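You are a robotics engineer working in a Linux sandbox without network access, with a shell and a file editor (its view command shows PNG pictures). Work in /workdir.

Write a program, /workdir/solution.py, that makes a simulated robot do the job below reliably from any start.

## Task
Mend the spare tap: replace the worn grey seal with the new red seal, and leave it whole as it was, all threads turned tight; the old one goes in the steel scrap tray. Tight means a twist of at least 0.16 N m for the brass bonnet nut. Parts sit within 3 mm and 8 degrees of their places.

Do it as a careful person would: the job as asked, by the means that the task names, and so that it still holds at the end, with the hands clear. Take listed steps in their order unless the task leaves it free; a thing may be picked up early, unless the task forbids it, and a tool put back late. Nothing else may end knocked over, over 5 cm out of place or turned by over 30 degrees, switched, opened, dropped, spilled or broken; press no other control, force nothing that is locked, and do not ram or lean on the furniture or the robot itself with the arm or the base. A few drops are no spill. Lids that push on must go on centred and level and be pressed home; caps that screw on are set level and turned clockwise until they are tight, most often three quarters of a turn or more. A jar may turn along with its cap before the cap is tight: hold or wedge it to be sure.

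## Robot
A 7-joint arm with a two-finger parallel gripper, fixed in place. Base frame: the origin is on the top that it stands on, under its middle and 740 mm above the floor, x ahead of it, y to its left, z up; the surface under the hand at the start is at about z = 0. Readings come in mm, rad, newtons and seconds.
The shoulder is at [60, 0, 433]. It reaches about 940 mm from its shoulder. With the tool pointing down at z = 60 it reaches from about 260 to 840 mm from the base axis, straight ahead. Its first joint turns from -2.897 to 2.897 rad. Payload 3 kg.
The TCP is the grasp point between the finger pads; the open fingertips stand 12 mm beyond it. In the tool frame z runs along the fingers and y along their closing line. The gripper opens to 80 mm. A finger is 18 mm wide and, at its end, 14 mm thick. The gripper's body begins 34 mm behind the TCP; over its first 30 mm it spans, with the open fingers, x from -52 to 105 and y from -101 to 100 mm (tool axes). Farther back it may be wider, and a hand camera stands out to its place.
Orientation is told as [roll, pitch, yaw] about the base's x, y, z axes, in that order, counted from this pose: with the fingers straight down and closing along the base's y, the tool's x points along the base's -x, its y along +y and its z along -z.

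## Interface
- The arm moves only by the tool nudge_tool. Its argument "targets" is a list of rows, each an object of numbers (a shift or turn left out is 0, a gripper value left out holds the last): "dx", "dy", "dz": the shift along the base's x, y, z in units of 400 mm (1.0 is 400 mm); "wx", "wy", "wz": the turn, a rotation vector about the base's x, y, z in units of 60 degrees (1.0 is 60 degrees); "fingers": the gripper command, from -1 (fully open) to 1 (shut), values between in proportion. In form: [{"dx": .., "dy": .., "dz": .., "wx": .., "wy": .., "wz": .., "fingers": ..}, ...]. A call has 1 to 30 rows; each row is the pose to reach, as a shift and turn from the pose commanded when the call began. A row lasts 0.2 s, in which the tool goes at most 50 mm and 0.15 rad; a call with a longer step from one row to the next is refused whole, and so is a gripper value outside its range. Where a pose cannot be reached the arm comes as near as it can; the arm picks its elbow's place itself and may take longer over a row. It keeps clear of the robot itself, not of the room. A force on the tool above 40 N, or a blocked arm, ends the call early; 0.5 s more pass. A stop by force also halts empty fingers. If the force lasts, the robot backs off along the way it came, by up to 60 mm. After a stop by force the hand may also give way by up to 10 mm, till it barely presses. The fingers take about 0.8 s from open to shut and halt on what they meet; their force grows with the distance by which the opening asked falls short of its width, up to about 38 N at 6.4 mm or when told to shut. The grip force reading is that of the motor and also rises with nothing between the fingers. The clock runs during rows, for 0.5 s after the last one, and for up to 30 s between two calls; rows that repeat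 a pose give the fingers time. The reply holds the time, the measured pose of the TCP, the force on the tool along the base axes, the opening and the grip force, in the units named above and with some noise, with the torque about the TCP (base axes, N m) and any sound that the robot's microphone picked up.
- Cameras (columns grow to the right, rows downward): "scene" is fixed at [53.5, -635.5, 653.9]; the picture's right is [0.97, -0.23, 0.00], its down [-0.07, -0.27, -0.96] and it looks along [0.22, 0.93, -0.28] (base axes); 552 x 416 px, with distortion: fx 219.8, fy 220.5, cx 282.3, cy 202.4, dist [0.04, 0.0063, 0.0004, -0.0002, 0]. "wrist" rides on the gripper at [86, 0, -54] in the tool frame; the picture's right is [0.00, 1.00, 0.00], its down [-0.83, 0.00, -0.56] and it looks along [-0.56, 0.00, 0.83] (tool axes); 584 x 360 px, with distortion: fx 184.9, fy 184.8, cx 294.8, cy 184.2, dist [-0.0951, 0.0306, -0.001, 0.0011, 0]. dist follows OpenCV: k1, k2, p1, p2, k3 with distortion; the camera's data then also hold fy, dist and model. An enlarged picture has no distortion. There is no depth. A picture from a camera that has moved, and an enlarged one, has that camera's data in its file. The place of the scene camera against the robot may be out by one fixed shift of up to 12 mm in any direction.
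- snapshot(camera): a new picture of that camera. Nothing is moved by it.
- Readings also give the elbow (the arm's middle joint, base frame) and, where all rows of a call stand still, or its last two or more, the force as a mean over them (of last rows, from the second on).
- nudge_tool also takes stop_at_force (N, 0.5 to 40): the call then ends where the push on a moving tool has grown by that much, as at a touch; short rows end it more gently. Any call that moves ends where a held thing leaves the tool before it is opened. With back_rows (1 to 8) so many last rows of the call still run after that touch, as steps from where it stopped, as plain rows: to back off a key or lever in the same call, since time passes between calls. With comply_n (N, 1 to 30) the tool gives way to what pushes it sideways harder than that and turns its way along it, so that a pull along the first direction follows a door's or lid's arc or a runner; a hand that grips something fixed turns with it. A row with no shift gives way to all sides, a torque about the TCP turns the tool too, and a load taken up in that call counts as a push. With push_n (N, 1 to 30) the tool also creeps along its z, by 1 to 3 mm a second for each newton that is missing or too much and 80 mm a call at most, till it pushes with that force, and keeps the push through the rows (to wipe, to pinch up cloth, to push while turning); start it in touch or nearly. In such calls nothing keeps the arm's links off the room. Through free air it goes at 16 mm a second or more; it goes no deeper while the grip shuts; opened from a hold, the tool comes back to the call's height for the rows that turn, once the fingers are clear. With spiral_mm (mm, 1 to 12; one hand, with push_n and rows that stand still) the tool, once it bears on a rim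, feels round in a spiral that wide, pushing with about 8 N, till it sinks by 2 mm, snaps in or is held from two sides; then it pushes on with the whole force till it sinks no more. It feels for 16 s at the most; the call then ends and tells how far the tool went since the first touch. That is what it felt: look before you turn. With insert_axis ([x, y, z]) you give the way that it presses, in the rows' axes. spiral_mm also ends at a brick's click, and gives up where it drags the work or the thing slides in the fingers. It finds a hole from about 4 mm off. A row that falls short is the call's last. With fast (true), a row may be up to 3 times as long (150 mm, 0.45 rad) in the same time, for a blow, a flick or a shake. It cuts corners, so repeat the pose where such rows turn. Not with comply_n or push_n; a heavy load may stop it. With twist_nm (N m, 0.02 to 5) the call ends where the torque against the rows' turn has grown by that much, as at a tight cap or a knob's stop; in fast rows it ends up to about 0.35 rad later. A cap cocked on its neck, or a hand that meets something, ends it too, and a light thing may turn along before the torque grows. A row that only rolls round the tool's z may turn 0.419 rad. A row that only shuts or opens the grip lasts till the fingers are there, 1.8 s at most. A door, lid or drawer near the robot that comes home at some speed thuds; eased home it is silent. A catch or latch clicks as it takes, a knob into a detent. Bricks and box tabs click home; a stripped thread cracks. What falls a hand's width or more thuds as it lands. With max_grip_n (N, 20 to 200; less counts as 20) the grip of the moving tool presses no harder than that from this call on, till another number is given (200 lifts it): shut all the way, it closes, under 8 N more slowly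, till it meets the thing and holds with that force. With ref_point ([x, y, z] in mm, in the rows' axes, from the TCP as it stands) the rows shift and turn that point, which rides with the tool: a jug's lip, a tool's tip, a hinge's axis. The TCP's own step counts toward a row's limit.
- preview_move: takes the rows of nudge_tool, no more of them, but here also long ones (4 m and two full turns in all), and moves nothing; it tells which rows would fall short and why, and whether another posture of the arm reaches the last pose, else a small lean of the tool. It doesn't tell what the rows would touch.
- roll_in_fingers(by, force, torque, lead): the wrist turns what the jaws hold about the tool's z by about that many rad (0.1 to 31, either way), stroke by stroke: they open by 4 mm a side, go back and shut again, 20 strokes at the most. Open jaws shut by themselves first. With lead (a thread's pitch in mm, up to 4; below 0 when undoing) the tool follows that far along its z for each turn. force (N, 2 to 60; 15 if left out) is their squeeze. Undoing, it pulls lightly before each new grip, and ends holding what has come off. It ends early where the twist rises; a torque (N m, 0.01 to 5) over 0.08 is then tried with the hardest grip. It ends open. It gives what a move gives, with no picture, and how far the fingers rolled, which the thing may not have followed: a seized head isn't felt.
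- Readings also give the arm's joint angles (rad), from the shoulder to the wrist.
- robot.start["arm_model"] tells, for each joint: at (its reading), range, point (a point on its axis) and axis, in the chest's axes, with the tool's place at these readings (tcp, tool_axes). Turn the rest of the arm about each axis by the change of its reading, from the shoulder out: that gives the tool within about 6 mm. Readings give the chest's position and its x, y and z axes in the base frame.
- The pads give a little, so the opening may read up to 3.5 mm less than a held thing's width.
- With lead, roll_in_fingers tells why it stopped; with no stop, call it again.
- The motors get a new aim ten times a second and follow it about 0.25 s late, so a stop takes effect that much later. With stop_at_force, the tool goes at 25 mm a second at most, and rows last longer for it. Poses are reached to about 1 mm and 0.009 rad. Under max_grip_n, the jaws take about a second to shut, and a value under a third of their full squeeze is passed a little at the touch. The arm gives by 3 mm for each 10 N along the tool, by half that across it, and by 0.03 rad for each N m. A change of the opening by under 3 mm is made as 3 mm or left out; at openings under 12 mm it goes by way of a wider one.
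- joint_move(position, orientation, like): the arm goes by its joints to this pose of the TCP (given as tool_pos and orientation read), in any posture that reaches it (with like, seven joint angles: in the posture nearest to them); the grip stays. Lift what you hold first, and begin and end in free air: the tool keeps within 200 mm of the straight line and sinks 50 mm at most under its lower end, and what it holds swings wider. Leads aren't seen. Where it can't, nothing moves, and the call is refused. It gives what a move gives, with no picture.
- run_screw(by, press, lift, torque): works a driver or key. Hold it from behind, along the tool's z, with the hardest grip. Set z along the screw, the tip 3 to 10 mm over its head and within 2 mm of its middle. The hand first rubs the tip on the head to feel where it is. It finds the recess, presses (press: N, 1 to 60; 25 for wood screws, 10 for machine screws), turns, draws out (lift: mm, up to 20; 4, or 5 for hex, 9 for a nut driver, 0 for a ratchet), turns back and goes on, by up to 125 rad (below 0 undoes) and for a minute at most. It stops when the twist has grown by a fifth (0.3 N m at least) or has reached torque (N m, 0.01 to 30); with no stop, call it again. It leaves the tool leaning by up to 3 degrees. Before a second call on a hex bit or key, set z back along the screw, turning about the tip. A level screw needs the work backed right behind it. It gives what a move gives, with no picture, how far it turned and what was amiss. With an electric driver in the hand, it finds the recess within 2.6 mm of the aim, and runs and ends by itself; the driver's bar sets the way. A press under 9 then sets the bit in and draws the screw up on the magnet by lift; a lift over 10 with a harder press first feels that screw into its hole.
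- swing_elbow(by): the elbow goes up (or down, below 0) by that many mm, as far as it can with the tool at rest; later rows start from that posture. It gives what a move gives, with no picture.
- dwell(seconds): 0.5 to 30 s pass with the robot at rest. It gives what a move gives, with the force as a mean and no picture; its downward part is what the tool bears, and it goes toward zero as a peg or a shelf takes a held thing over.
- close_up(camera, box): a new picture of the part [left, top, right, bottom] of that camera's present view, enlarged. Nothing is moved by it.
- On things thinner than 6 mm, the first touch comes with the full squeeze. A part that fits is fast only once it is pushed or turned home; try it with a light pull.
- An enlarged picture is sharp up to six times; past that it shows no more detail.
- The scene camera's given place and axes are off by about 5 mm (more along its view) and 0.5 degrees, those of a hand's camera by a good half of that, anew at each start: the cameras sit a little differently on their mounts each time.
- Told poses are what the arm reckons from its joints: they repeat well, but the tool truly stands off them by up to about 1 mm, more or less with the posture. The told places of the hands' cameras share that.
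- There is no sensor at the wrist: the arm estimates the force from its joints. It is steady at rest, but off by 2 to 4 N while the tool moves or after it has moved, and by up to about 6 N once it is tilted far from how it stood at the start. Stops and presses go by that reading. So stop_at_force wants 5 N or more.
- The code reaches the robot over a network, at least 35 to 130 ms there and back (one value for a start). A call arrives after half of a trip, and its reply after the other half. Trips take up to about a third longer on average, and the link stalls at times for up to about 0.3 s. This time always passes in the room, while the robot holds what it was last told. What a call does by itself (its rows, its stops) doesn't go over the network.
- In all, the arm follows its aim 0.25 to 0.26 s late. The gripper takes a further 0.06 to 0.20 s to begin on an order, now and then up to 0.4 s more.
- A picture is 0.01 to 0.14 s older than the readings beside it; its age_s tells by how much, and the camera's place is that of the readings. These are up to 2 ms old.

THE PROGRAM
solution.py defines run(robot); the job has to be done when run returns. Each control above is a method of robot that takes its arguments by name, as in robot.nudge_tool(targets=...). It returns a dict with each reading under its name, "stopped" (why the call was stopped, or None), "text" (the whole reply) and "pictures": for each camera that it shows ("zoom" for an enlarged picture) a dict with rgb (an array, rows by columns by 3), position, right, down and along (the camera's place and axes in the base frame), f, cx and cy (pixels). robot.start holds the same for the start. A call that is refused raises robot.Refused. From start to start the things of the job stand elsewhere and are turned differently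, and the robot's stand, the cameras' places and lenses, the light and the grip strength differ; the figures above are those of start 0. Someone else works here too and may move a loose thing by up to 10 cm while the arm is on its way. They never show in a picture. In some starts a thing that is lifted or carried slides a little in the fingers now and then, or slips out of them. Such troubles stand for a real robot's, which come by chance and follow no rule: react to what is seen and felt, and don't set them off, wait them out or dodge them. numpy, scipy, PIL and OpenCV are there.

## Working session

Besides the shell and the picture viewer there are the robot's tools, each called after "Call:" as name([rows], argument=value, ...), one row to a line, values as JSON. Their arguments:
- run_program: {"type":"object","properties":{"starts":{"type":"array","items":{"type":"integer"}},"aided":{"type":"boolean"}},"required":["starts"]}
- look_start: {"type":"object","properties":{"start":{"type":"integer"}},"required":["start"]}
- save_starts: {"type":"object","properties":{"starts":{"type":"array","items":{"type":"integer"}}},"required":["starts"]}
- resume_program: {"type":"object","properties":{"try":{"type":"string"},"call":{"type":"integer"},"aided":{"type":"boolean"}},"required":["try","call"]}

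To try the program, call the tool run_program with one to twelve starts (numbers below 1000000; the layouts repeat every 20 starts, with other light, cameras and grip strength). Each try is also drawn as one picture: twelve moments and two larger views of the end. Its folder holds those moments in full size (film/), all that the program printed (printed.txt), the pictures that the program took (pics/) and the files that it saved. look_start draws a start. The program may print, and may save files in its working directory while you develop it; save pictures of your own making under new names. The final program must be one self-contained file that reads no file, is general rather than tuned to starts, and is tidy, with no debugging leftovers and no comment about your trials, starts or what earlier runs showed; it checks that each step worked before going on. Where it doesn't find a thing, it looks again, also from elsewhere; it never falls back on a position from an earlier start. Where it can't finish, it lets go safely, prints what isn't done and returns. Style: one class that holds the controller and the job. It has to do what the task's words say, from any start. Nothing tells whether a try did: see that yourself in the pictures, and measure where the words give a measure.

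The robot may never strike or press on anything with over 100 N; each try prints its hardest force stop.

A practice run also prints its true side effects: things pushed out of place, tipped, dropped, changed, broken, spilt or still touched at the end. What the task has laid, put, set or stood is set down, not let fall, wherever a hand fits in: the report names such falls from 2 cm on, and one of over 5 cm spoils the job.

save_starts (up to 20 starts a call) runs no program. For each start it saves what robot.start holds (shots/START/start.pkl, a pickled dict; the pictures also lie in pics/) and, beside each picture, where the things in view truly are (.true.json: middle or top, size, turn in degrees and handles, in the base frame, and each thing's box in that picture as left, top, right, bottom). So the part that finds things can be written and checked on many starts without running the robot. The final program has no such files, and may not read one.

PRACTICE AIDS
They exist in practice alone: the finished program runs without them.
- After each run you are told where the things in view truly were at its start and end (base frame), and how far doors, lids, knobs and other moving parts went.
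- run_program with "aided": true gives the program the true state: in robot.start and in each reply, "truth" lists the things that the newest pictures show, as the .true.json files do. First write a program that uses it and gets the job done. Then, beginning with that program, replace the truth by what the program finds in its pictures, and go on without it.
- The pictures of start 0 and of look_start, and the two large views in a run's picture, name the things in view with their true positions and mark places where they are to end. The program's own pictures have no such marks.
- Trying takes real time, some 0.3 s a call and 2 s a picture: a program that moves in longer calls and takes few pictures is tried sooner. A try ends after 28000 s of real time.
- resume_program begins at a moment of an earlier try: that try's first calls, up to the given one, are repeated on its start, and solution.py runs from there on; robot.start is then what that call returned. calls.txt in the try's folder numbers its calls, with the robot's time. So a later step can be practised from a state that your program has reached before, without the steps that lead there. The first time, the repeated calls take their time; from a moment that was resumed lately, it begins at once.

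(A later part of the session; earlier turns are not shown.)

```bash
cd /workdir; sed -n 1,480p dev/main.py
```

```text
"""Mend the spare tap: strip it, change the seal and build it up again.

Lengths are in mm and angles in rad. Poses are 4 x 4 frames in the base frame.
The hand's frame lies at the TCP, with z up the fingers, y along their closing
line and x pointing away from the wrist camera. A part's frame lies in the
middle of its underside, with x along the spout once the part is on the tap.
"""

from contextlib import suppress
from types import SimpleNamespace

import cv2
import numpy as np
from numpy.linalg import inv, norm
from scipy.ndimage import gaussian_filter1d
from scipy.optimize import least_squares
from scipy.spatial import ConvexHull, cKDTree
from scipy.spatial.transform import Rotation


def frame(position=(0, 0, 0), yaw=0.0, pitch=0.0):
    pose = np.eye(4)
    pose[:3, :3] = Rotation.from_euler("ZY", [yaw, pitch]).as_matrix()
    pose[:3, 3] = position
    return pose


def twisted(pose, shift=(0, 0, 0), turn=(0, 0, 0), pivot=None):
    """The pose turned by a rotation vector about a point, then shifted."""
    pivot = pose[:3, 3] if pivot is None else pivot
    motion = np.eye(4)
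    motion[:3, :3] = Rotation.from_rotvec(turn).as_matrix()
    motion[:3, 3] = shift + pivot - motion[:3, :3] @ pivot
    return motion @ pose


def raised(pose, height):
    return frame((0, 0, height)) @ pose


def backed(hand, z):
    """The hand drawn back along its fingers to a height."""
    return hand @ frame((0, 0, (z - hand[2, 3]) / hand[2, 2]))


def apply(pose, points):
    return np.asarray(points, float) @ pose[:3, :3].T + pose[:3, 3]


def turn_between(first, second):
    return Rotation.from_matrix(second[:3, :3] @ first[:3, :3].T).as_rotvec()


def yaw_of(pose):
    return np.arctan2(pose[1, 0] - pose[0, 1], pose[0, 0] + pose[1, 1])


def tilt_of(pose):
    return np.arccos(np.clip(pose[2, 2], -1, 1))


def wrap(angle):
    return (angle + np.pi) % (2 * np.pi) - np.pi


def best_of(fits):
    """The best among pairs of a pose and its merit."""
    return max(fits, key=lambda found: found[1])


def circle(radius, z, count=48):
    angles = np.linspace(0, 2 * np.pi, count, endpoint=False)
    return np.c_[radius * np.cos(angles), radius * np.sin(angles), np.full(count, z)]


def lattice(xs, ys, zs):
    return np.stack(np.meshgrid(xs, ys, zs, indexing="ij"), -1).reshape(-1, 3).astype(float)


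def solid(colour, points):
    """A convex piece of one colour, given by its corners."""
    planes = np.unique(ConvexHull(points).equations.round(6), axis=0)
    return SimpleNamespace(colour=colour, points=np.asarray(points, float), planes=planes)


def lathed(colour, *profile):
    return solid(colour, np.vstack([circle(radius, z) for radius, z in profile]))


def block(colour, xs, ys, zs):
    return solid(colour, lattice(xs, ys, zs))


def part(seat, rest, grasp, waist, press, pieces, keyed=False, opening=None, squeeze=0):
    """seat, rest: heights of its underside on the tap when home and when only set on.

    grasp, waist: where along its axis it is gripped when it stands and when it has toppled.
    press: the force that puts it home. squeeze: the opening asked for in the grip.
    """
    radius, corners = pieces[0].points[:, 0].max(), np.vstack([piece.points for piece in pieces])
    return SimpleNamespace(
        seat=seat, rest=rest, grasp=grasp, waist=waist, press=press, pieces=pieces, keyed=keyed, squeeze=squeeze,
        radius=radius, opening=opening or 2 * radius + 22, corners=corners, height=corners[:, 2].max())


SEAL_PROFILE = (13.5, 0), (13.9, 0.4), (13.9, 8.4), (13.5, 8.8)
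PARTS = {
    "handle": part(153, 153, 14, 3, 22, [
        lathed("black", (17.8, 0), (17.8, 21.5), (17.1, 23.1), (15.6, 23.7)),
        block("black", (10, 80.2), (-6.1, 6.1), (16.5, 21.7))], keyed=True),
    "shroud": part(67, 68, 70, 55, 30, [lathed("black", (26.3, 0), (26.3, 75.4), (24.7, 79.2), (19, 82.1))]),
    "nut": part(79, 85, 56, 44, 0, [
        lathed("brass", (21.8, 0), (21.8, 62), (21.1, 62.8)),
        lathed("brass", (22.5, 30), (22.5, 57))]),
    "cartridge": part(101, 102, 34, 28, 27, [
        lathed("blue", (13.8, 0), (13.8, 34.9), (12.7, 35.9)),
        lathed("blue", (8.3, 35), (8.3, 39.8)),
        block("brass", (-4.3, 4.3), (-4.3, 4.3), (39.8, 65.2)),
        block("white", (-17.4, -13), (-2.2, 2.2), (1, 22.7))], keyed=True),
    "old seal": part(92, 108, 13, 4, 0, [lathed("grey", *SEAL_PROFILE)], opening=36),
    "new seal": part(92, 108, 13, 4, 0, [lathed("red", *SEAL_PROFILE)], opening=37, squeeze=24.5),
}
TAP_BODY = [
    lathed("black", (26.5, 22), (26.5, 67)),
    solid("black", [(x, y, z + dz) for x, z in ((20, 48), (132, 116)) for y in (-10, 10)
                    for dz in (-12, 12)]),
    lathed("brass", (22.5, 67), (22.5, 79)),
    lathed("brass", (18.5, 79), (18.5, 92)),
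    lathed("brass", (5.5, 92), (5.5, 111)),
    block("brass", (-18, -14.3), (-5, 5), (92, 110)),
]
WOODEN_BLOCK = solid("brass", apply(frame(yaw=-0.35), lattice((-68, 68), (-36, 36), (0, 22))))
LEAFLET = solid("white", [(x, y, z) for x in (-215, 215) for y, z in ((0, 0), (96, 265), (193, 0))])
TRAY = block("grey", (-55, 55), (-45, 45), (0, 22))
STAND = [block("black", (-200, 150), (-130, 210), (0, 100)), block("white", (-60, 160), (-100, 100), (100, 480))]
DOTS = np.array([[-5, -5, 177.5], [-5, 5, 177.5]])
FINGERTIP = 12.5
HAND_CORNERS = np.array([[-10, 0, -FINGERTIP], [10, 0, -FINGERTIP], [-107, 0, 34], [54, 0, 34]])
GRID = 3
LOOKOUT = 350
TIGHT = 0.4
SHOULDER = np.array([60.0, 0.0, 433.0])
WRIST_MIDDLE = -0.785


class TapRepair:
    """The controller and the job.

    A LookupError means that a part is not where it was thought to be, and leads
    to a search and another attempt. A RuntimeError ends the job.
    """

    def __init__(self, robot):
        self.robot = robot
        self.read(robot.start)
        self.aim = self.hand.copy()
        self.lens = self.view(robot.start["pictures"]["wrist"], on_wrist=False)
        self.mount = inv(self.hand) @ self.lens.camera
        self.tap = self.tray = self.leaflet = self.table = self.heading = self.keyed_heading = None
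        self.places = {}
        self.held = self.grip = None
        self.nut_undone = False

    # ------------------------------------------------------------------ moving

    def read(self, reply):
        self.reply = reply
        self.stopped = reply.get("stopped") or ""
        self.hand = np.eye(4)
        self.hand[:3, :3] = Rotation.from_euler("xyz", reply["orientation"]).as_matrix()
        self.hand[:3, 3] = reply["tool_pos"]
        return reply

    def moved(self, reply, goal):
        """Takes in the reply to a move and keeps track of the commanded pose."""
        self.read(reply)
        self.aim = self.hand.copy()
        if goal is not None and not self.stopped:
            kept = abs(goal[:3, 3] - self.hand[:3, 3]) < 1.3
            self.aim[:3, 3] = np.where(kept, goal[:3, 3], self.hand[:3, 3])
            if norm(turn_between(goal, self.hand)) < 0.02:
                self.aim[:3, :3] = goal[:3, :3]
        if self.held and ("left the tool" in self.stopped
                          or reply["width"] < 2 * PARTS[self.held].radius - 9):
            raise LookupError(f"the {self.held} slipped")

    def nudge(self, poses, opening=None, **options):
        rows = []
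        for pose in poses:
            step = np.r_[(pose[:3, 3] - self.aim[:3, 3]) / 400, turn_between(self.aim, pose) * 3 / np.pi]
            rows.append(dict(zip(("dx", "dy", "dz", "wx", "wy", "wz"), step.tolist())))
            if opening is not None:
                rows[-1]["fingers"] = float(np.clip(1 - opening / 40, -1, 1))
        self.moved(self.robot.nudge_tool(targets=rows, **options), poses[-1])

    def slide(self, goal, step=30, turn=None, **options):
        """Goes straight to a pose; False if something stopped the hand on the way."""
        shift = goal[:3, 3] - self.aim[:3, 3]
        turn = turn_between(self.aim, goal) if turn is None else turn
        count = int(max(norm(shift) / step, norm(turn) / 0.1)) + 1
        poses = [twisted(self.aim, shift * k / count, turn * k / count) for k in range(1, count + 1)]
        for first in range(0, count, 25):
            self.nudge(poses[first:first + 25], **options)
            if self.stopped or norm(self.hand[:3, 3] - poses[first:first + 25][-1][:3, 3]) > 15:
                return False
        return True

    def go(self, goal, **options):
        """Goes straight to a pose through free air."""
        for _ in range(2):
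            if not self.slide(goal, **options):
                raise RuntimeError("the hand was held up on its way")
            if norm(self.aim[:3, 3] - goal[:3, 3]) < 0.1:
                return

    def rise(self, height):
        self.go(raised(self.aim, height), step=15)

    def back_off(self, z):
        """Draws the hand back along its fingers to a height; from a low slant it goes straight up and rights itself."""
        if self.aim[2, 2] < 0.85 and self.aim[2, 3] < 130:
            self.go(raised(self.aim @ frame((0, 0, 15)), 140 - self.aim[2, 3]), step=12)
            self.go(self.upright(self.aim[:3, 3], yaw_of(self.aim)))
        if z > self.aim[2, 3] + 1:
            self.slide(backed(self.aim, z), step=15)

    def fingers(self, opening):
        self.nudge([self.aim], opening)

    def lower(self, goal, beyond=3.0):
        """Comes down on a pose at which contact is expected, and stops at the touch."""
        if self.aim[2, 3] > goal[2, 3] + 3 and not self.slide(raised(goal, 2.5), step=2.5, stop_at_force=8):
            return
        self.slide(raised(goal, -beyond), step=0.6, stop_at_force=6)

    def push(self, home, least):
        """Presses down till the hand stands at this height with this force; gives way sideways and rocks what sticks."""
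        for _ in range(45):
            before, force = self.hand[2, 3], np.array(self.reply["wrist_force"])
            step = np.r_[0.1 * (force[:2] - np.clip(force[:2], -1, 1)), -1.0 if before < home + 4 else -2.0]
            self.nudge([twisted(self.aim, step * k / 4) for k in range(1, 5)])
            if not self.stopped and self.hand[2, 3] > max(home + 4, before - 0.6) and force[2] > 8:
                self.nudge([twisted(self.aim, shift) for shift in circle(1.5, 0, 8)] + [self.aim])
            height, force = self.hand[2, 3], self.reply["wrist_force"][2]
            if self.stopped or force > 34 or "snap" in self.reply["text"] or height < home - 4 or (
                    height < home + 2 and force > least):
                break
        return self.hand[2, 3] < home + 2

    def ease_off(self):
        """Takes the load off the hand."""
        for _ in range(8):
            load = self.reply["wrist_force"][2]
            if load < 4 and not self.stopped:
                return
            self.nudge([raised(self.aim, max(0.3 * load, 1) * k / 6) for k in range(1, 7)])

    def roll(self, by, **options):
        self.moved(self.robot.roll_in_fingers(by=by, lead=float(np.copysign(2, by)), force=30, **options), None)
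        return self.stopped

    def turn_back(self):
        """Brings the hand over the tap back to its working heading, the way round that the wrist can go."""
        goal = self.upright([*self.tap[:2, 3], self.hand[2, 3]], self.heading)
        way = self.reply["joint angles"][6] - self.posture(goal)[6]
        way += wrap(self.heading - yaw_of(self.aim) - way)
        self.slide(goal, turn=np.array([0, 0, way]))
        self.go(goal)

    @staticmethod
    def bearing(position):
        """Azimuth and distance from the arm's first axis."""
        x, y = np.asarray(position)[:2] - SHOULDER[:2]
        return np.arctan2(y, x), np.hypot(x, y)

    def wrist_swing(self, position, heading):
        """How far the last joint stands from the middle of its range."""
        return wrap(self.bearing(position)[0] - heading - WRIST_MIDDLE)

    def posture(self, hand):
        """Joint angles for a pose with the whole arm in one upright plane, or None."""
        upper_arm, forearm, hand_length, hand_offset = 326.6, 392.8, 207.0, 88.0
        azimuth, distance = self.bearing(hand[:3, 3])
        lean = np.arctan2(hand[0, 2] * np.cos(azimuth) + hand[1, 2] * np.sin(azimuth), hand[2, 2])
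        out = distance + hand_length * np.sin(lean) - hand_offset * np.cos(lean)
        up = hand[2, 3] - SHOULDER[2] + hand_length * np.cos(lean) + hand_offset * np.sin(lean)
        span = np.hypot(out, up)
        if not 225 < span < 708:
            return None
        elbow = np.pi + 0.467 - np.arccos((upper_arm**2 + forearm**2 - span**2) / (2 * upper_arm * forearm))
        shoulder = np.arctan2(out, up) - 0.255 - np.arccos(
            (upper_arm**2 + span**2 - forearm**2) / (2 * upper_arm * span))
        wrist = np.pi - shoulder - elbow + lean
        if wrist < -0.52 or abs(shoulder) > 1.68:
            return None
        swing = self.wrist_swing(hand[:3, 3], yaw_of(hand))
        return [azimuth, shoulder, 0.0, elbow, 0.0, wrist, WRIST_MIDDLE + swing]

    def upright(self, position, heading):
        """The pose nearest to fingers down that the arm can take at a place."""
        azimuth = self.bearing(position)[0]
        across = np.array([-np.sin(azimuth), np.cos(azimuth), 0])
        for lean in sorted(np.arange(-8, 15) * 0.05, key=abs):
            hand = twisted(frame(position, heading), turn=across * lean)
            if self.posture(hand):
                return hand
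        raise RuntimeError("a place is out of the arm's reach")

    def jump(self, goal):
        """Goes to a nearby pose by the joints, which keeps the elbow up."""
        angles = Rotation.from_matrix(goal[:3, :3]).as_euler("xyz")
        try:
            self.moved(self.robot.joint_move(
                position=goal[:3, 3].tolist(), orientation=angles.tolist(),
                like=[float(angle) for angle in self.posture(goal)]), goal)
        except self.robot.Refused:
            self.moved(self.robot.swing_elbow(by=300), None)
            way = self.reply["joint angles"][6] - self.posture(goal)[6]
            way += wrap(yaw_of(goal) - yaw_of(self.aim) - way)
            self.slide(goal, turn=np.array([0, 0, way]))
            self.go(goal)
        if self.stopped:
            raise RuntimeError("the arm was held up on its way")

    def travel(self, goal, opening=None):
        """Goes up as far as needed, across and down to a pose in free air."""
        swivel = abs(self.reply["joint angles"][2])
        self.back_off(self.aim[2, 3] + (swivel > 0.3) * min(40 * swivel**2, 55))
        if swivel > 0.3:
            self.jump(self.upright(self.aim[:3, 3], yaw_of(self.aim)))
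        legs = int(norm(goal[:2, 3] - self.aim[:2, 3]) / 160) + 1
        obstacles, width = self.obstacles(), max(self.reply["width"], opening or 0)
        lowest = max(self.aim[2, 3], goal[2, 3])
        for z in np.arange(lowest, max(lowest + 1, 400), 8):
            start, end = backed(self.aim, z), backed(goal, z)
            ends = [[*self.bearing(pose[:3, 3]), self.wrist_swing(pose[:3, 3], yaw_of(pose))] for pose in (start, end)]
            path = [self.upright([SHOULDER[0] + distance * np.cos(azimuth), distance * np.sin(azimuth), z],
                                 azimuth - swing - WRIST_MIDDLE)
                    for azimuth, distance, swing in np.linspace(*ends, 16 * legs + 1)]
            if all(self.clearance(obstacles, pose, width, self.held) > 11 for pose in path):
                break
        if z > self.aim[2, 3] + 1:
            self.go(start, step=12 if self.held else 30)
        for pose in path[16::16]:
            self.jump(pose)
        if not np.allclose(self.aim, end, atol=0.02):
            self.go(end)
        if opening is not None or z > goal[2, 3] + 0.1:
            self.go(goal, step=20, opening=opening)

    # ----------------------------------------------------------- keeping clear

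    def on_tap(self, name):
        place = self.places.get(name)
        return place is not None and place[2, 3] > 50 and norm(place[:2, 3] - self.tap[:2, 3]) < 15

    def stands(self, name):
        return tilt_of(self.places[name]) < 0.25

    def obstacles(self, without=()):
        """Points on the tops of all that stands on the table."""
        points = [lattice(np.linspace(-200, 150, 24), np.linspace(-130, 210, 24), [100]),
                  circle(95, 480) + [SHOULDER[0], 0, 0]]
        if self.tap is not None:
            spout = np.linspace([30, 0, 68], [135, 0, 128], 10)
            points += [apply(self.tap, np.vstack([
                circle(27, 79, 16), circle(16, 111, 12), spout + [0, 10, 0], spout - [0, 10, 0],
                apply(frame(yaw=-0.35), lattice(np.linspace(-68, 68, 12), np.linspace(-36, 36, 7), [22]))]))]
        if self.leaflet is not None:
            heights = np.linspace(0, 265, 16)
            points += [apply(self.leaflet, lattice(np.linspace(-215, 215, 30), [depth], [height]))
                       for height in heights for depth in (height * 0.364, 193 - height * 0.364)]
        if self.tray is not None and "tray" not in without:
            points += [apply(self.tray, lattice(np.linspace(-55, 55, 10), np.linspace(-45, 45, 8), [22]))]
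        for name, place in self.places.items():
            if name not in without:
                for piece in PARTS[name].pieces:
                    corners = piece.points[::4] if len(piece.points) > 8 else piece.points
                    middle = piece.points.mean(0)
                    points += [apply(place, corners), apply(place, (corners + middle) / 2)]
        return np.vstack(points)

    def clearance(self, obstacles, hand, width, carried=None):
        """Distance between the hand, with what it carries, and the obstacles."""
        x, y, z = apply(inv(hand), obstacles).T
        boxes = [(-10, 10, width / 2 + 15, -FINGERTIP), (-14, 14, width / 2 + 28, 8),
                 (-14, 14, width / 2 + 50, 20), (-36, 36, 102, 34), (-107, 54, 26, 34)]
        if carried:
            grip = self.grip if carried == self.held else frame((0, 0, -PARTS[carried].grasp))
            corners = apply(grip, PARTS[carried].corners)
            boxes.append((corners[:, 0].min(), corners[:, 0].max(), abs(corners[:, 1]).max(), corners[:, 2].min()))
        nearest = np.inf
        for back, front, side, bottom in boxes:
            gaps = np.array([np.maximum(back - x, x - front), abs(y) - side, bottom - z])
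            nearest = min(nearest, (norm(np.maximum(gaps, 0), axis=0) + np.minimum(gaps.max(0), 0)).min())
        return nearest

    def hands(self, position, headings, pitches=((0, 0),)):
        """The poses that the wrist allows at a place, each with its cost; headings and pitches come with theirs."""
        for heading, cost in headings:
            swing = abs(self.wrist_swing(position, heading))
            if swing < 2.72:
                hand = self.upright(position, heading)
                for pitch, extra in pitches:
                    leaning = hand @ frame(pitch=pitch)
                    if not pitch or self.posture(leaning) and self.posture(leaning @ frame((0, 0, 80))):
                        yield cost + extra + 8 * max(0, swing - 1.8), leaning

    def roomiest(self, hands, width, without=(), carried=None):
        """Cost, clearance and pose of the best among poses of the hand."""
        obstacles, best = self.obstacles(without), (np.inf, -np.inf, None)
        for cost, hand in sorted(hands, key=lambda entry: entry[0]):
            if cost - 30 > best[0]:
                break
            room = self.clearance(obstacles, hand, width, carried)
            cost += 200 * (room < 3) - min(room, 30)
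            if cost < best[0]:
                best = cost, room, hand
        return best

    def openness(self, spot, obstacles):
        """How far a place on the table is from all that is tall."""
        return norm(obstacles[obstacles[:, 2] > 50, :2] - spot[:2], axis=1).min()

    def free_spots(self):
        """Places on the bare table near the tap and out of the way, each with its cost."""
        spots = apply(self.tap, np.vstack([circle(radius, 0, 36) for radius in range(115, 320, 25)]))
        obstacles = self.obstacles()
        for spot, margin in zip(spots, self.table_margin(spots)):
            distance = self.bearing(spot)[1]
            if 330 < distance < 690 and margin > 70:
                cost = 0.3 * norm(spot - self.tap[:3, 3]) + 0.7 * max(0, abs(distance - 480) - 100)
                cost += max(0, 220 - margin) + max(0, 170 - self.openness(spot, obstacles))
                cost += max(0, 150 - norm(spot - self.tray[:3, 3]))
                cost += sum(max(0, (160 if other == "new seal" else 130) - norm(spot - place[:3, 3]))
                            for other, place in self.places.items() if not self.on_tap(other))
                yield cost / 6, spot

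    def viewpoint(self, spot):
        """A low pose of the hand from which the camera sees a place on the table, with the tap behind it."""
        def hidden(hand):
            view = SimpleNamespace(**{**vars(self.lens), "camera": hand @ self.mount, "hand": hand})
            return 1 - self.in_sight(view, self.ground(spot, 24, spot[2]), ["tray"]).mean()

        towards = np.arctan2(*(self.tap[:2, 3] - spot[:2])[::-1])
        azimuth, distance = self.bearing(spot)
        over = SHOULDER[:2] + np.clip(distance, 290, 740) * np.array([np.cos(azimuth), np.sin(azimuth)])
        headings = [(towards + turn, 5 * abs(turn)) for turn in np.arange(-3, 3.1, 0.5)]
        hands = [(cost + z / 3 + 150 * hidden(hand), hand)
                 for z in (140, 190, 240, 300) for cost, hand in self.hands([*over, z], headings)]
        return self.roomiest(hands, 80, carried=self.held)[2]

    # ------------------------------------------------------------------ seeing

    def view(self, picture, on_wrist=True):
        """A picture with its camera, whose frame has x to the right, y down and z along the view."""
        camera = frame(picture["position"])
        camera[:3, :3] = np.transpose([picture["right"], picture["down"], picture["along"]])
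        return SimpleNamespace(
            rgb=picture["rgb"], camera=self.hand @ self.mount if on_wrist else camera, hand=self.hand,
            focal=np.array([picture["f"], picture.get("fy", picture["f"])], float),
            middle=np.array([picture["cx"], picture["cy"]], float),
            distortion=picture.get("dist"), width=self.reply["width"], maps={})

    @staticmethod
    def moved_to(view, camera):
        return SimpleNamespace(**{**vars(view), "camera": camera})

    def snapshot(self, camera="wrist"):
        return self.view(self.robot.snapshot(camera=camera)["pictures"][camera], camera == "wrist")

    def close_up(self, points):
        """An enlarged picture from the wrist that takes in these points."""
        size = np.array(self.lens.rgb.shape[1::-1], float)
        pixels = self.project(self.moved_to(self.lens, self.hand @ self.mount), points)
        low, high = np.clip([pixels.min(0), pixels.max(0)], 0, size)
        span = size * np.clip(((high - low) / size).max(), 1 / 6, 1)
        corner = np.clip((low + high - span) / 2, 0, size - span)
        reply = self.robot.close_up(camera="wrist", box=[int(v) for v in (*corner, *(corner + span))])
        return self.view(reply["pictures"]["zoom"])
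```

```bash
cd /workdir; sed -n 984,1440p dev/main.py
```

```text
    def search_grounds(self, spot):
        """Where to look for a thing that was last known at a spot: pictures, their centre and their reach."""
        yield list(self.look_round(spot, 2)), spot, 210
        yield list(self.look_round(self.tap[:3, 3], 4)), self.tap[:3, 3], 480
        for side in apply(self.tap, circle(220, 0, 4)):
            if self.table_margin(side[None])[0] > 60:
                yield list(self.look_round(side, 3)), side, 330

    def find_tray(self, spot):
        for views, centre, reach in self.search_grounds(spot):
            self.tray = self.spot_tray(views, centre, reach)
            if self.tray is not None:
                return
        raise RuntimeError("the tray was not found")

    def find_part(self, name, last):
        """Looks for a part on the tap, round its last known pose and all over the table."""
        spec = PARTS[name]
        self.places.pop(name, None)
        if norm(last[:2, 3] - self.tap[:2, 3]) < 50:
            self.travel(self.upright([*self.tap[:2, 3], spec.rest + spec.height + 62], self.heading_for(name)), 80)
            view = self.close_up_of(name, raised(self.tap, spec.rest), margin=22)
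            fits = [self.fit_on_tap(view, name, raised(self.tap, z)) for z in np.arange(spec.seat, spec.rest + 16, 7)]
            pose, match = best_of(fits)
            if match > 0.6:
                self.places[name] = pose
                return
        for views, centre, reach in self.search_grounds(last[:3, 3]):
            for spot in self.spot_colour(name, views, centre, reach):
                pose = self.recognise(name, spot)
                if pose is not None:
                    self.places[name] = pose
                    return
        raise RuntimeError(f"the {name} was not found")

    def find_again(self, name, spot):
        """Looks how a part has come to rest near a spot."""
        del self.places[name]
        self.fingers(80)
        pose = self.recognise(name, np.r_[spot[:2], min(PARTS[name].height / 2, 15)])
        if pose is None:
            self.find_part(name, frame(spot))
        else:
            self.places[name] = pose

    def heading_for(self, name):
        """The hand's heading at the tap; the camera is to see the keyed parts from the back."""
        return self.keyed_heading if PARTS[name].keyed else self.heading

    def suits_tap(self, name, turn):
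        """Whether a part that is gripped with the hand turned by this much against it can be set on the tap."""
        return not PARTS[name].keyed or (abs(wrap(turn)) < 0.6 and abs(
            self.wrist_swing(self.tap[:3, 3], yaw_of(self.tap) + turn)) < 2.72)

    def grasp_pose(self, name, without=None):
        """The hand's pose for gripping a part where it is now, and the room that it has there."""
        spec, place = PARTS[name], self.places[name]
        if self.on_tap(name):
            return self.upright(place[:3, 3] + [0, 0, spec.grasp], self.heading_for(name)), np.inf
        pitches = [(0, 0), (-0.2, 50), (0.2, 50), (-0.35, 55), (0.35, 55)]
        position, any_way = apply(place, [0, 0, spec.grasp]), np.arange(-21, 22) * 0.15
        if not self.stands(name):
            pitches = [(-0.35, 0), (0, 40), (0.35, 45)]
            position = apply(place, [0, 0, spec.waist if place[2, 2] > -0.7 else spec.waist * (name != "handle") / 3])
            position[2] = max(position[2], self.floor_at(position) + 16.5)
            back = -place[:2, 2] if place[2, 2] > -0.7 else place[:2, 1]
            back = np.arctan2(back[1], back[0])
            headings = [(back, 0), (back + np.pi, 40 * (place[2, 2] > -0.7))]
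        elif spec.keyed:
            usual = wrap(self.keyed_heading - yaw_of(self.tap))
            headings = [(yaw_of(place) + turn, 10 * abs(turn - usual) + 50 * (not self.suits_tap(name, turn)))
                        for turn in np.r_[np.linspace(-0.5, 0.5, 11), np.pi + np.linspace(-0.5, 0.5, 5)]]
        else:
            usual = self.heading + (name == "shroud") * (yaw_of(place) - yaw_of(self.tap))
            headings = [(usual + turn, 6 * abs(turn)) for turn in any_way]
        _, room, hand = self.roomiest(self.hands(position, headings, pitches), spec.opening, [name, without])
        return hand, room

    def over(self, name, hand):
        """The pose from which the hand sees a part that it would grip at this pose."""
        top = apply(self.places[name], PARTS[name].corners)[:, 2].max()
        return backed(hand, top + 36 + 26 * (name in ("nut", "shroud") and self.on_tap(name)))

    def make_room(self, name):
        """Moves a neighbour, or else the part itself, as long as the hand has no room to grip it."""
        for _ in range(4):
            if self.grasp_pose(name)[1] > 0:
                return
            neighbours = [other for other in self.places if other not in (name, "old seal") and not self.on_tap(other)
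                          and self.grasp_pose(name, other)[1] > 0 and self.grasp_pose(other)[1] > 0]
            if neighbours:
                self.attempt(self.move_aside, neighbours[0])
            else:
                self.sweep(name)
        raise RuntimeError(f"there is no room for the hand at the {name}")

    def sweep(self, name):
        """Pushes a part over the table into the open with the shut fingers."""
        spec, place, stroke = PARTS[name], self.places[name], 70
        corners, middle = apply(place, spec.corners), apply(place, spec.pieces[0].points.mean(0))
        everything, others = self.obstacles(), self.obstacles([name])
        low = cKDTree(others[others[:, 2] <= 100, :2])
        choices = []
        for way in circle(1, 0, 16):
            end = middle + stroke * way
            gaps = [low.query((corners + length * way)[:, :2])[0].min() for length in np.linspace(0, stroke, 6)]
            distance = self.bearing(end)[1]
            if min(gaps) < min(gaps[0], 12) or self.table_margin(end[None])[0] < 80 or not 280 < distance < 760:
                continue
            behind = middle + way * (((corners - middle) @ way).min() - 22)
            headings = [(np.arctan2(way[1], way[0]) + quarter * np.pi / 2, 0) for quarter in range(4)]
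            merit = min(self.openness(end, others), 150) + min(gaps[-1], 40) - 0.3 * max(0, distance - 620)
            for z in np.arange(self.floor_at(middle) + 3, middle[2], 9) + FINGERTIP:
                for cost, hand in self.hands([*behind[:2], z], headings, [(0, 0), (-0.3, 15), (0.3, 15)]):
                    if self.clearance(everything, hand, 0) > 3 and all(
                            self.clearance(others, twisted(hand, length * way), 0) > 3 for length in (25, 50, stroke + 8)):
                        choices.append(((hand, way), merit - cost - z / 3))
        if not choices:
            raise RuntimeError(f"there is no room for the hand at the {name}")
        hand, way = best_of(choices)[0]
        self.travel(self.over(name, hand), 0)
        self.measure(name)
        if norm(self.places[name][:2, 3] - place[:2, 3]) < 4:
            if self.slide(hand, step=5, stop_at_force=10):
                self.slide(twisted(hand, (stroke + 8) * way), step=4, stop_at_force=12)
                self.slide(twisted(self.aim, -8 * way))
            self.back_off(self.over(name, self.aim)[2, 3])
            self.find_again(name, middle + stroke * way)

    def reach_for(self, name):
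        """Looks at a part and brings the open fingers round it."""
        spec = PARTS[name]
        for _ in range(5):
            self.make_room(name)
            hand = self.grasp_pose(name)[0]
            self.travel(self.over(name, hand), spec.opening)
            if not (name == "handle" and self.on_tap(name)):
                self.measure(name)
            seen_from, hand = hand, self.grasp_pose(name)[0]
            if norm(seen_from[:3, 3] - hand[:3, 3]) < 5 and norm(turn_between(seen_from, hand)) < 0.35:
                break
        self.go(self.over(name, hand))
        if name.endswith("seal") and self.stands(name):
            self.lower(hand, beyond=4)
            blocked = self.hand[2, 3] > hand[2, 3] + 4
            self.slide(raised(hand, self.hand[2, 3] + 1.3 - hand[2, 3]))
        else:
            self.slide(hand, step=5, stop_at_force=10)
            blocked = self.hand[2, 3] > hand[2, 3] + 3
        if blocked:
            raise LookupError(f"the fingers met something over the {name}")

    def close_on(self, name):
        spec = PARTS[name]
        self.fingers(spec.squeeze)
        if self.reply["width"] < 2 * spec.radius - 9:
            raise LookupError(f"the fingers missed the {name}")
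        self.held, self.grip = name, inv(self.hand) @ self.places.pop(name)

    def pick(self, name):
        """Takes a part from the tap or the table and checks how it sits in the hand."""
        if self.held == name:
            return
        self.reach_for(name)
        from_tap = self.on_tap(name)
        if name == "nut" and not self.nut_undone:
            self.unscrew()
        else:
            self.close_on(name)
        if from_tap:
            self.lift_off(name)
        else:
            self.back_off(self.aim[2, 3] + 14)
        self.look_in_hand()

    def lift_off(self, name):
        goal = raised(self.aim, 20)
        if not any(self.slide(goal, step=2) for _ in range(3)):
            raise RuntimeError(f"the {name} does not come off")
        self.go(raised(self.aim, max(0, self.tap_top() + 12 - self.underside())), step=12)

    def fetch(self, name):
        """Picks a part up; a toppled or awkwardly gripped one is set down better and taken anew."""
        for _ in range(6):
            self.pick(name)
            if tilt_of(self.grip) < 0.12 and self.suits_tap(name, -yaw_of(self.grip)):
                return
            self.set_down(name)
        raise RuntimeError(f"the {name} could not be stood up")

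    def unscrew(self):
        for _ in range(10):
            if "come off" in self.roll(-2 * np.pi):
                self.nut_undone = True
                self.places["nut"] = frame([*self.tap[:2, 3], self.hand[2, 3] - PARTS["nut"].grasp], yaw_of(self.hand))
                self.close_on("nut")
                self.rise(6)
                self.turn_back()
                return
            self.turn_back()
        raise RuntimeError("the nut does not come undone")

    def tap_top(self):
        return max([111] + [place[2, 3] + PARTS[name].height for name, place in self.places.items()
                            if self.on_tap(name)])

    def underside(self):
        """Height of the held part's underside."""
        return (self.hand @ self.grip)[2, 3]

    def carrying_to(self, position, heading, yaw=None):
        """The hand's pose that has the held part upright at a place, and a keyed one at this yaw."""
        level = frame(yaw=heading + yaw_of(self.grip) if yaw is None else yaw)
        if tilt_of(self.grip) < 0.025:
            hand = frame(yaw=yaw_of(level) - yaw_of(self.grip))
        else:
            hand = level @ inv(self.grip)
        hand[:3, 3] = position - hand[:3, :3] @ self.grip[:3, 3]
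        return hand

    def release(self):
        """Lets the held part go and draws back to where it can be seen."""
        name, pose = self.held, self.hand @ self.grip
        self.held, self.places[name] = None, frame(pose[:3, 3], yaw_of(pose)) if tilt_of(pose) < 0.2 else pose
        before = np.array(self.reply["wrist_force"])
        for _ in range(4):
            self.fingers(PARTS[name].opening)
            if not self.on_tap(name) or abs((self.reply["wrist_force"] - before) @ self.hand[:3, 1]) < 7:
                break
            self.twist_free(name)
        if self.clings(name):
            raise LookupError(f"the {name} clings to a finger")
        self.back_off(self.over(name, self.aim)[2, 3])

    def clings(self, name):
        """Whether the shroud has gone along with one of the opening fingers."""
        slack = self.reply["width"] / 2 - PARTS[name].radius
        return name == "shroud" and self.grip is not None and any(self.in_hand(name, side * slack) for side in (-1, 1))

    def twist_free(self, name):
        """Peels a finger off a part on the tap that clings to it."""
        hand = self.upright([*self.tap[:2, 3], self.aim[2, 3]], yaw_of(self.aim))
        way = np.copysign(0.6, self.wrist_swing(hand[:3, 3], yaw_of(hand)))
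        self.fingers(2 * PARTS[name].radius + 9)
        self.slide(twisted(hand, turn=(0, 0, way)))
        self.slide(hand)

    def park(self, name):
        """Stands the held part on the table, so that it can be gripped from there for the tap."""
        spec, turn = PARTS[name], yaw_of(self.grip)
        headings = [(self.heading_for(name) + swing, abs(swing)) for swing in np.arange(-3, 3.1, 0.3)]
        hands = [(cost + extra + 20 * spec.keyed * (abs(self.wrist_swing(spot, yaw_of(hand) + turn)) > 2.2), hand)
                 for cost, spot in self.free_spots() for extra, hand in self.hands(spot + [0, 0, spec.grasp], headings)]
        _, room, hand = self.roomiest(hands, spec.opening, carried=name if tilt_of(self.grip) < 0.12 else None)
        if room < 3:
            raise RuntimeError(f"there is no room to put the {name} down")
        spot = np.r_[hand[:2, 3], 0]
        self.travel(raised(self.carrying_to(spot, yaw_of(hand)), 14))
        self.look_in_hand()
        self.lower(self.carrying_to(spot, yaw_of(hand)), beyond=5)
        self.release()
        self.places[name][2, 3] = 0
        self.measure(name)

    def tumble(self, name):
        """Puts a toppled part down with the hand leaning so far that it stands again, or at least comes to lie better."""
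        spec, held = PARTS[name], apply(self.grip, PARTS[name].corners)
        slant = np.arctan2(self.grip[0, 2], self.grip[2, 2])
        tipping = np.arctan2(2 * spec.radius, spec.height)
        choices = []
        for pitch in np.arange(-0.35, 1.25, 0.05):
            part_depth, hand_depth = (-apply(frame(pitch=pitch), points)[:, 2].min() for points in (held, HAND_CORNERS))
            drop, tilt = max(0, hand_depth + 3 - part_depth), abs(wrap(slant + pitch))
            cost = min(15 * (tilt / tipping) ** 2, 18 + 30 * (tilt - np.pi / 2) ** 2)
            choices.append((cost + drop, pitch, part_depth + drop))
        _, pitch, z = min(choices)
        turn = np.pi * (0.8 < wrap(slant + pitch) < 2.4)
        hands = [(cost, frame(spot + [0, 0, z], self.bearing(spot)[0] + turn, pitch)) for cost, spot in self.free_spots()]
        hands = [(cost, hand) for cost, hand in hands
                 if self.posture(hand) and self.posture(raised(hand @ frame((0, 0, 20)), 140 - z))]
        _, room, hand = self.roomiest(hands, 80, carried=name)
        if room < 3:
            raise RuntimeError(f"there is no room to stand the {name} up")
        self.travel(self.upright([*hand[:2, 3], 120], yaw_of(hand)))
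        self.go(raised(hand, 120 - z))
        self.go(raised(hand, 12), step=12)
        self.lower(hand, beyond=1)
        self.release()
        self.find_again(name, apply(self.places[name], spec.corners.mean(0)))

    def set_down(self, name):
        (self.park if tilt_of(self.grip) < 0.45 else self.tumble)(name)

    def move_aside(self, name):
        self.pick(name)
        self.set_down(name)

    def take_off(self, name):
        if self.held or self.on_tap(name):
            self.move_aside(name)

    def scrap(self, name):
        """Takes the old seal off its post and lays it in the tray."""
        if not self.held and self.in_tray(name):
            return
        self.fetch(name)
        for _ in range(4):
            self.travel(self.viewpoint(self.tray[:3, 3]))
            before, self.tray = self.tray, self.spot_tray([self.snapshot()], self.tray[:2, 3], 210)
            if self.tray is None:
                self.find_tray(before[:3, 3])
            elif norm(before[:2, 3] - self.tray[:2, 3]) < 25:
                break
        headings = [(self.heading + turn, abs(turn)) for turn in np.arange(-3.1, 3.2, 0.15)]
        hands = [(cost + 40 * tilt_of(hand) + norm(spot[:2] - self.tray[:2, 3]), hand)
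                 for spot in apply(self.tray, lattice([-10, 0, 10], [-5, 0, 5], [4 + FINGERTIP]))
                 for cost, hand in self.hands(spot, headings, [(0, 0), (-0.25, 20), (0.25, 20)])]
        _, room, hand = self.roomiest(hands, PARTS[name].opening, ["tray"])
        if room < 0:
            raise RuntimeError("there is no room for the hand at the tray")
        self.travel(backed(hand, 55))
        self.look_in_hand()
        self.lower(raised(hand, max(0, 4 - (hand @ self.grip)[2, 3])), beyond=6)
        self.rise(1.5)
        self.release()
        self.places[name] = frame([*self.places[name][:2, 3], 4])
        self.measure(name)
        if not self.in_tray(name):
            raise LookupError("the old seal is not in the tray")

    def in_tray(self, name):
        return (abs(apply(inv(self.tray), self.places[name][:3, 3])) < [45, 35, 15]).all()

    def put_on(self, name):
        """Fetches a part, sets it on the tap and drives it home."""
        spec = PARTS[name]
        self.fetch(name)
        heading, yaw = self.heading_for(name), yaw_of(self.tap) if spec.keyed else None
        hover = np.r_[self.tap[:2, 3], self.tap_top() + 12]
        self.travel(self.carrying_to(hover, heading, yaw))
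        self.look_in_hand()
        self.go(self.carrying_to(hover, heading, yaw))
        goal = self.carrying_to(np.r_[self.tap[:2, 3], spec.rest], heading, yaw)
        self.lower(goal, beyond=2 if name == "new seal" else 3)
        if self.underside() > spec.rest + 3.5:
            self.nudge([self.aim] * 3, push_n=7, spiral_mm=3)
        if self.underside() > spec.rest + 3.5 or spec.press and not self.push(goal[2, 3], spec.press):
            self.ease_off()
            self.lift_off(name)
            self.park(name)
            raise LookupError(f"the {name} did not go on")
        self.ease_off()
        if name == "nut":
            self.tighten()
        else:
            self.release()
        if name == "new seal":
            self.press_seal_home()
        self.places[name] = raised(self.tap, spec.seat)
        self.travel(self.over(name, self.grasp_pose(name)[0]))
        self.measure(name)
        if abs(self.places[name][2, 3] - spec.seat) > 2.5 + 1.5 * (name == "new seal"):
            raise LookupError(f"the {name} is not home")
        self.places[name] = raised(self.tap, spec.seat)

    def press_seal_home(self):
        """Pushes the seal down its post with the fingertips; the cartridge gives it the last bit."""
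        home = PARTS["new seal"].seat + PARTS["new seal"].height + FINGERTIP - 0.3
        self.measure("new seal")
        if norm(self.places["new seal"][:2, 3] - self.tap[:2, 3]) > 2.5:
            raise LookupError("the new seal sits askew on its post")
        self.fingers(17)
        for _ in range(3):
            self.lower(self.upright([*self.tap[:2, 3], home + 16], self.heading))
            done = self.push(home, -np.inf)
            self.ease_off()
            self.go(self.upright([*self.tap[:2, 3], 140], self.heading), step=6)
            if done:
                return
        raise LookupError("the new seal jammed on its post")

    def tighten(self):
        self.held = None
        for _ in range(8):
            tight = "torque asked for" in self.roll(2 * np.pi, torque=TIGHT)
            self.turn_back()
            if tight:
                self.go(self.upright([*self.tap[:2, 3], 200], self.heading), step=15)
                return
        raise RuntimeError("the nut does not come tight")

    def in_hand(self, name, shift):
        """Whether a picture shows a part as it was gripped, but for a shift along the closing line."""
        pose = self.hand @ frame((0, shift, 0)) @ self.grip
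        found, match = self.fit(self.close_up_of(name, pose), name, pose, (0, 1, 2, 4, 5))
        moved = apply(inv(self.hand), [found[:3, 3], pose[:3, 3]])
        return match > 0.7 and (abs(moved[0] - moved[1]) < [12, 4, 12]).all()

    def recover(self, name):
        """Finds out where a part has got to."""
        spec = PARTS[name]
        if self.held:
            if self.reply["width"] > 2 * spec.radius - 9 and self.in_hand(name, 0):
                return
            self.places[name], self.held = self.hand @ self.grip, None
        last = self.places.get(name, self.hand)
        self.fingers(spec.opening)
        if self.clings(name):
            self.places[name] = self.hand @ self.grip
            self.close_on(name)
            self.put_on(name)
        else:
            self.back_off(self.aim[2, 3] + 40)
            self.find_part(name, last)

    def attempt(self, step, name):
        for count in range(8):
            try:
                if count:
                    self.recover(name)
                return step(name)
            except LookupError as trouble:
                print(f"Trying again: {trouble}.")
        raise RuntimeError(f"the {name} could not be handled")

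    def withdraw(self):
        """Sets down what the hand may still hold and draws it clear."""
        troubles = LookupError, RuntimeError, self.robot.Refused
        with suppress(*troubles):
            self.ease_off()
            if self.held:
                self.set_down(self.held)
        with suppress(*troubles):
            if self.held:
                self.held = None
                self.slide(raised(self.aim, -self.aim[2, 3]), step=2.5, stop_at_force=8)
                self.fingers(self.reply["width"] + 20)
            self.back_off(290)

    def run(self):
        steps = [(self.take_off, name) for name in ("handle", "shroud", "nut", "cartridge")]
        steps += [(self.scrap, "old seal")]
        steps += [(self.put_on, name) for name in ("new seal", "cartridge", "nut", "shroud", "handle")]
        try:
            self.survey()
            while steps:
                self.attempt(*steps[0])
                steps.pop(0)
            print("The tap is mended.")
        except (LookupError, RuntimeError, self.robot.Refused) as trouble:
            print(f"Stopped: {trouble}. Not done:",
                  ", ".join(f"{step.__name__.replace('_', ' ')} the {name}" for step, name in steps))
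        self.withdraw()


def run(robot):
    TapRepair(robot).run()
```

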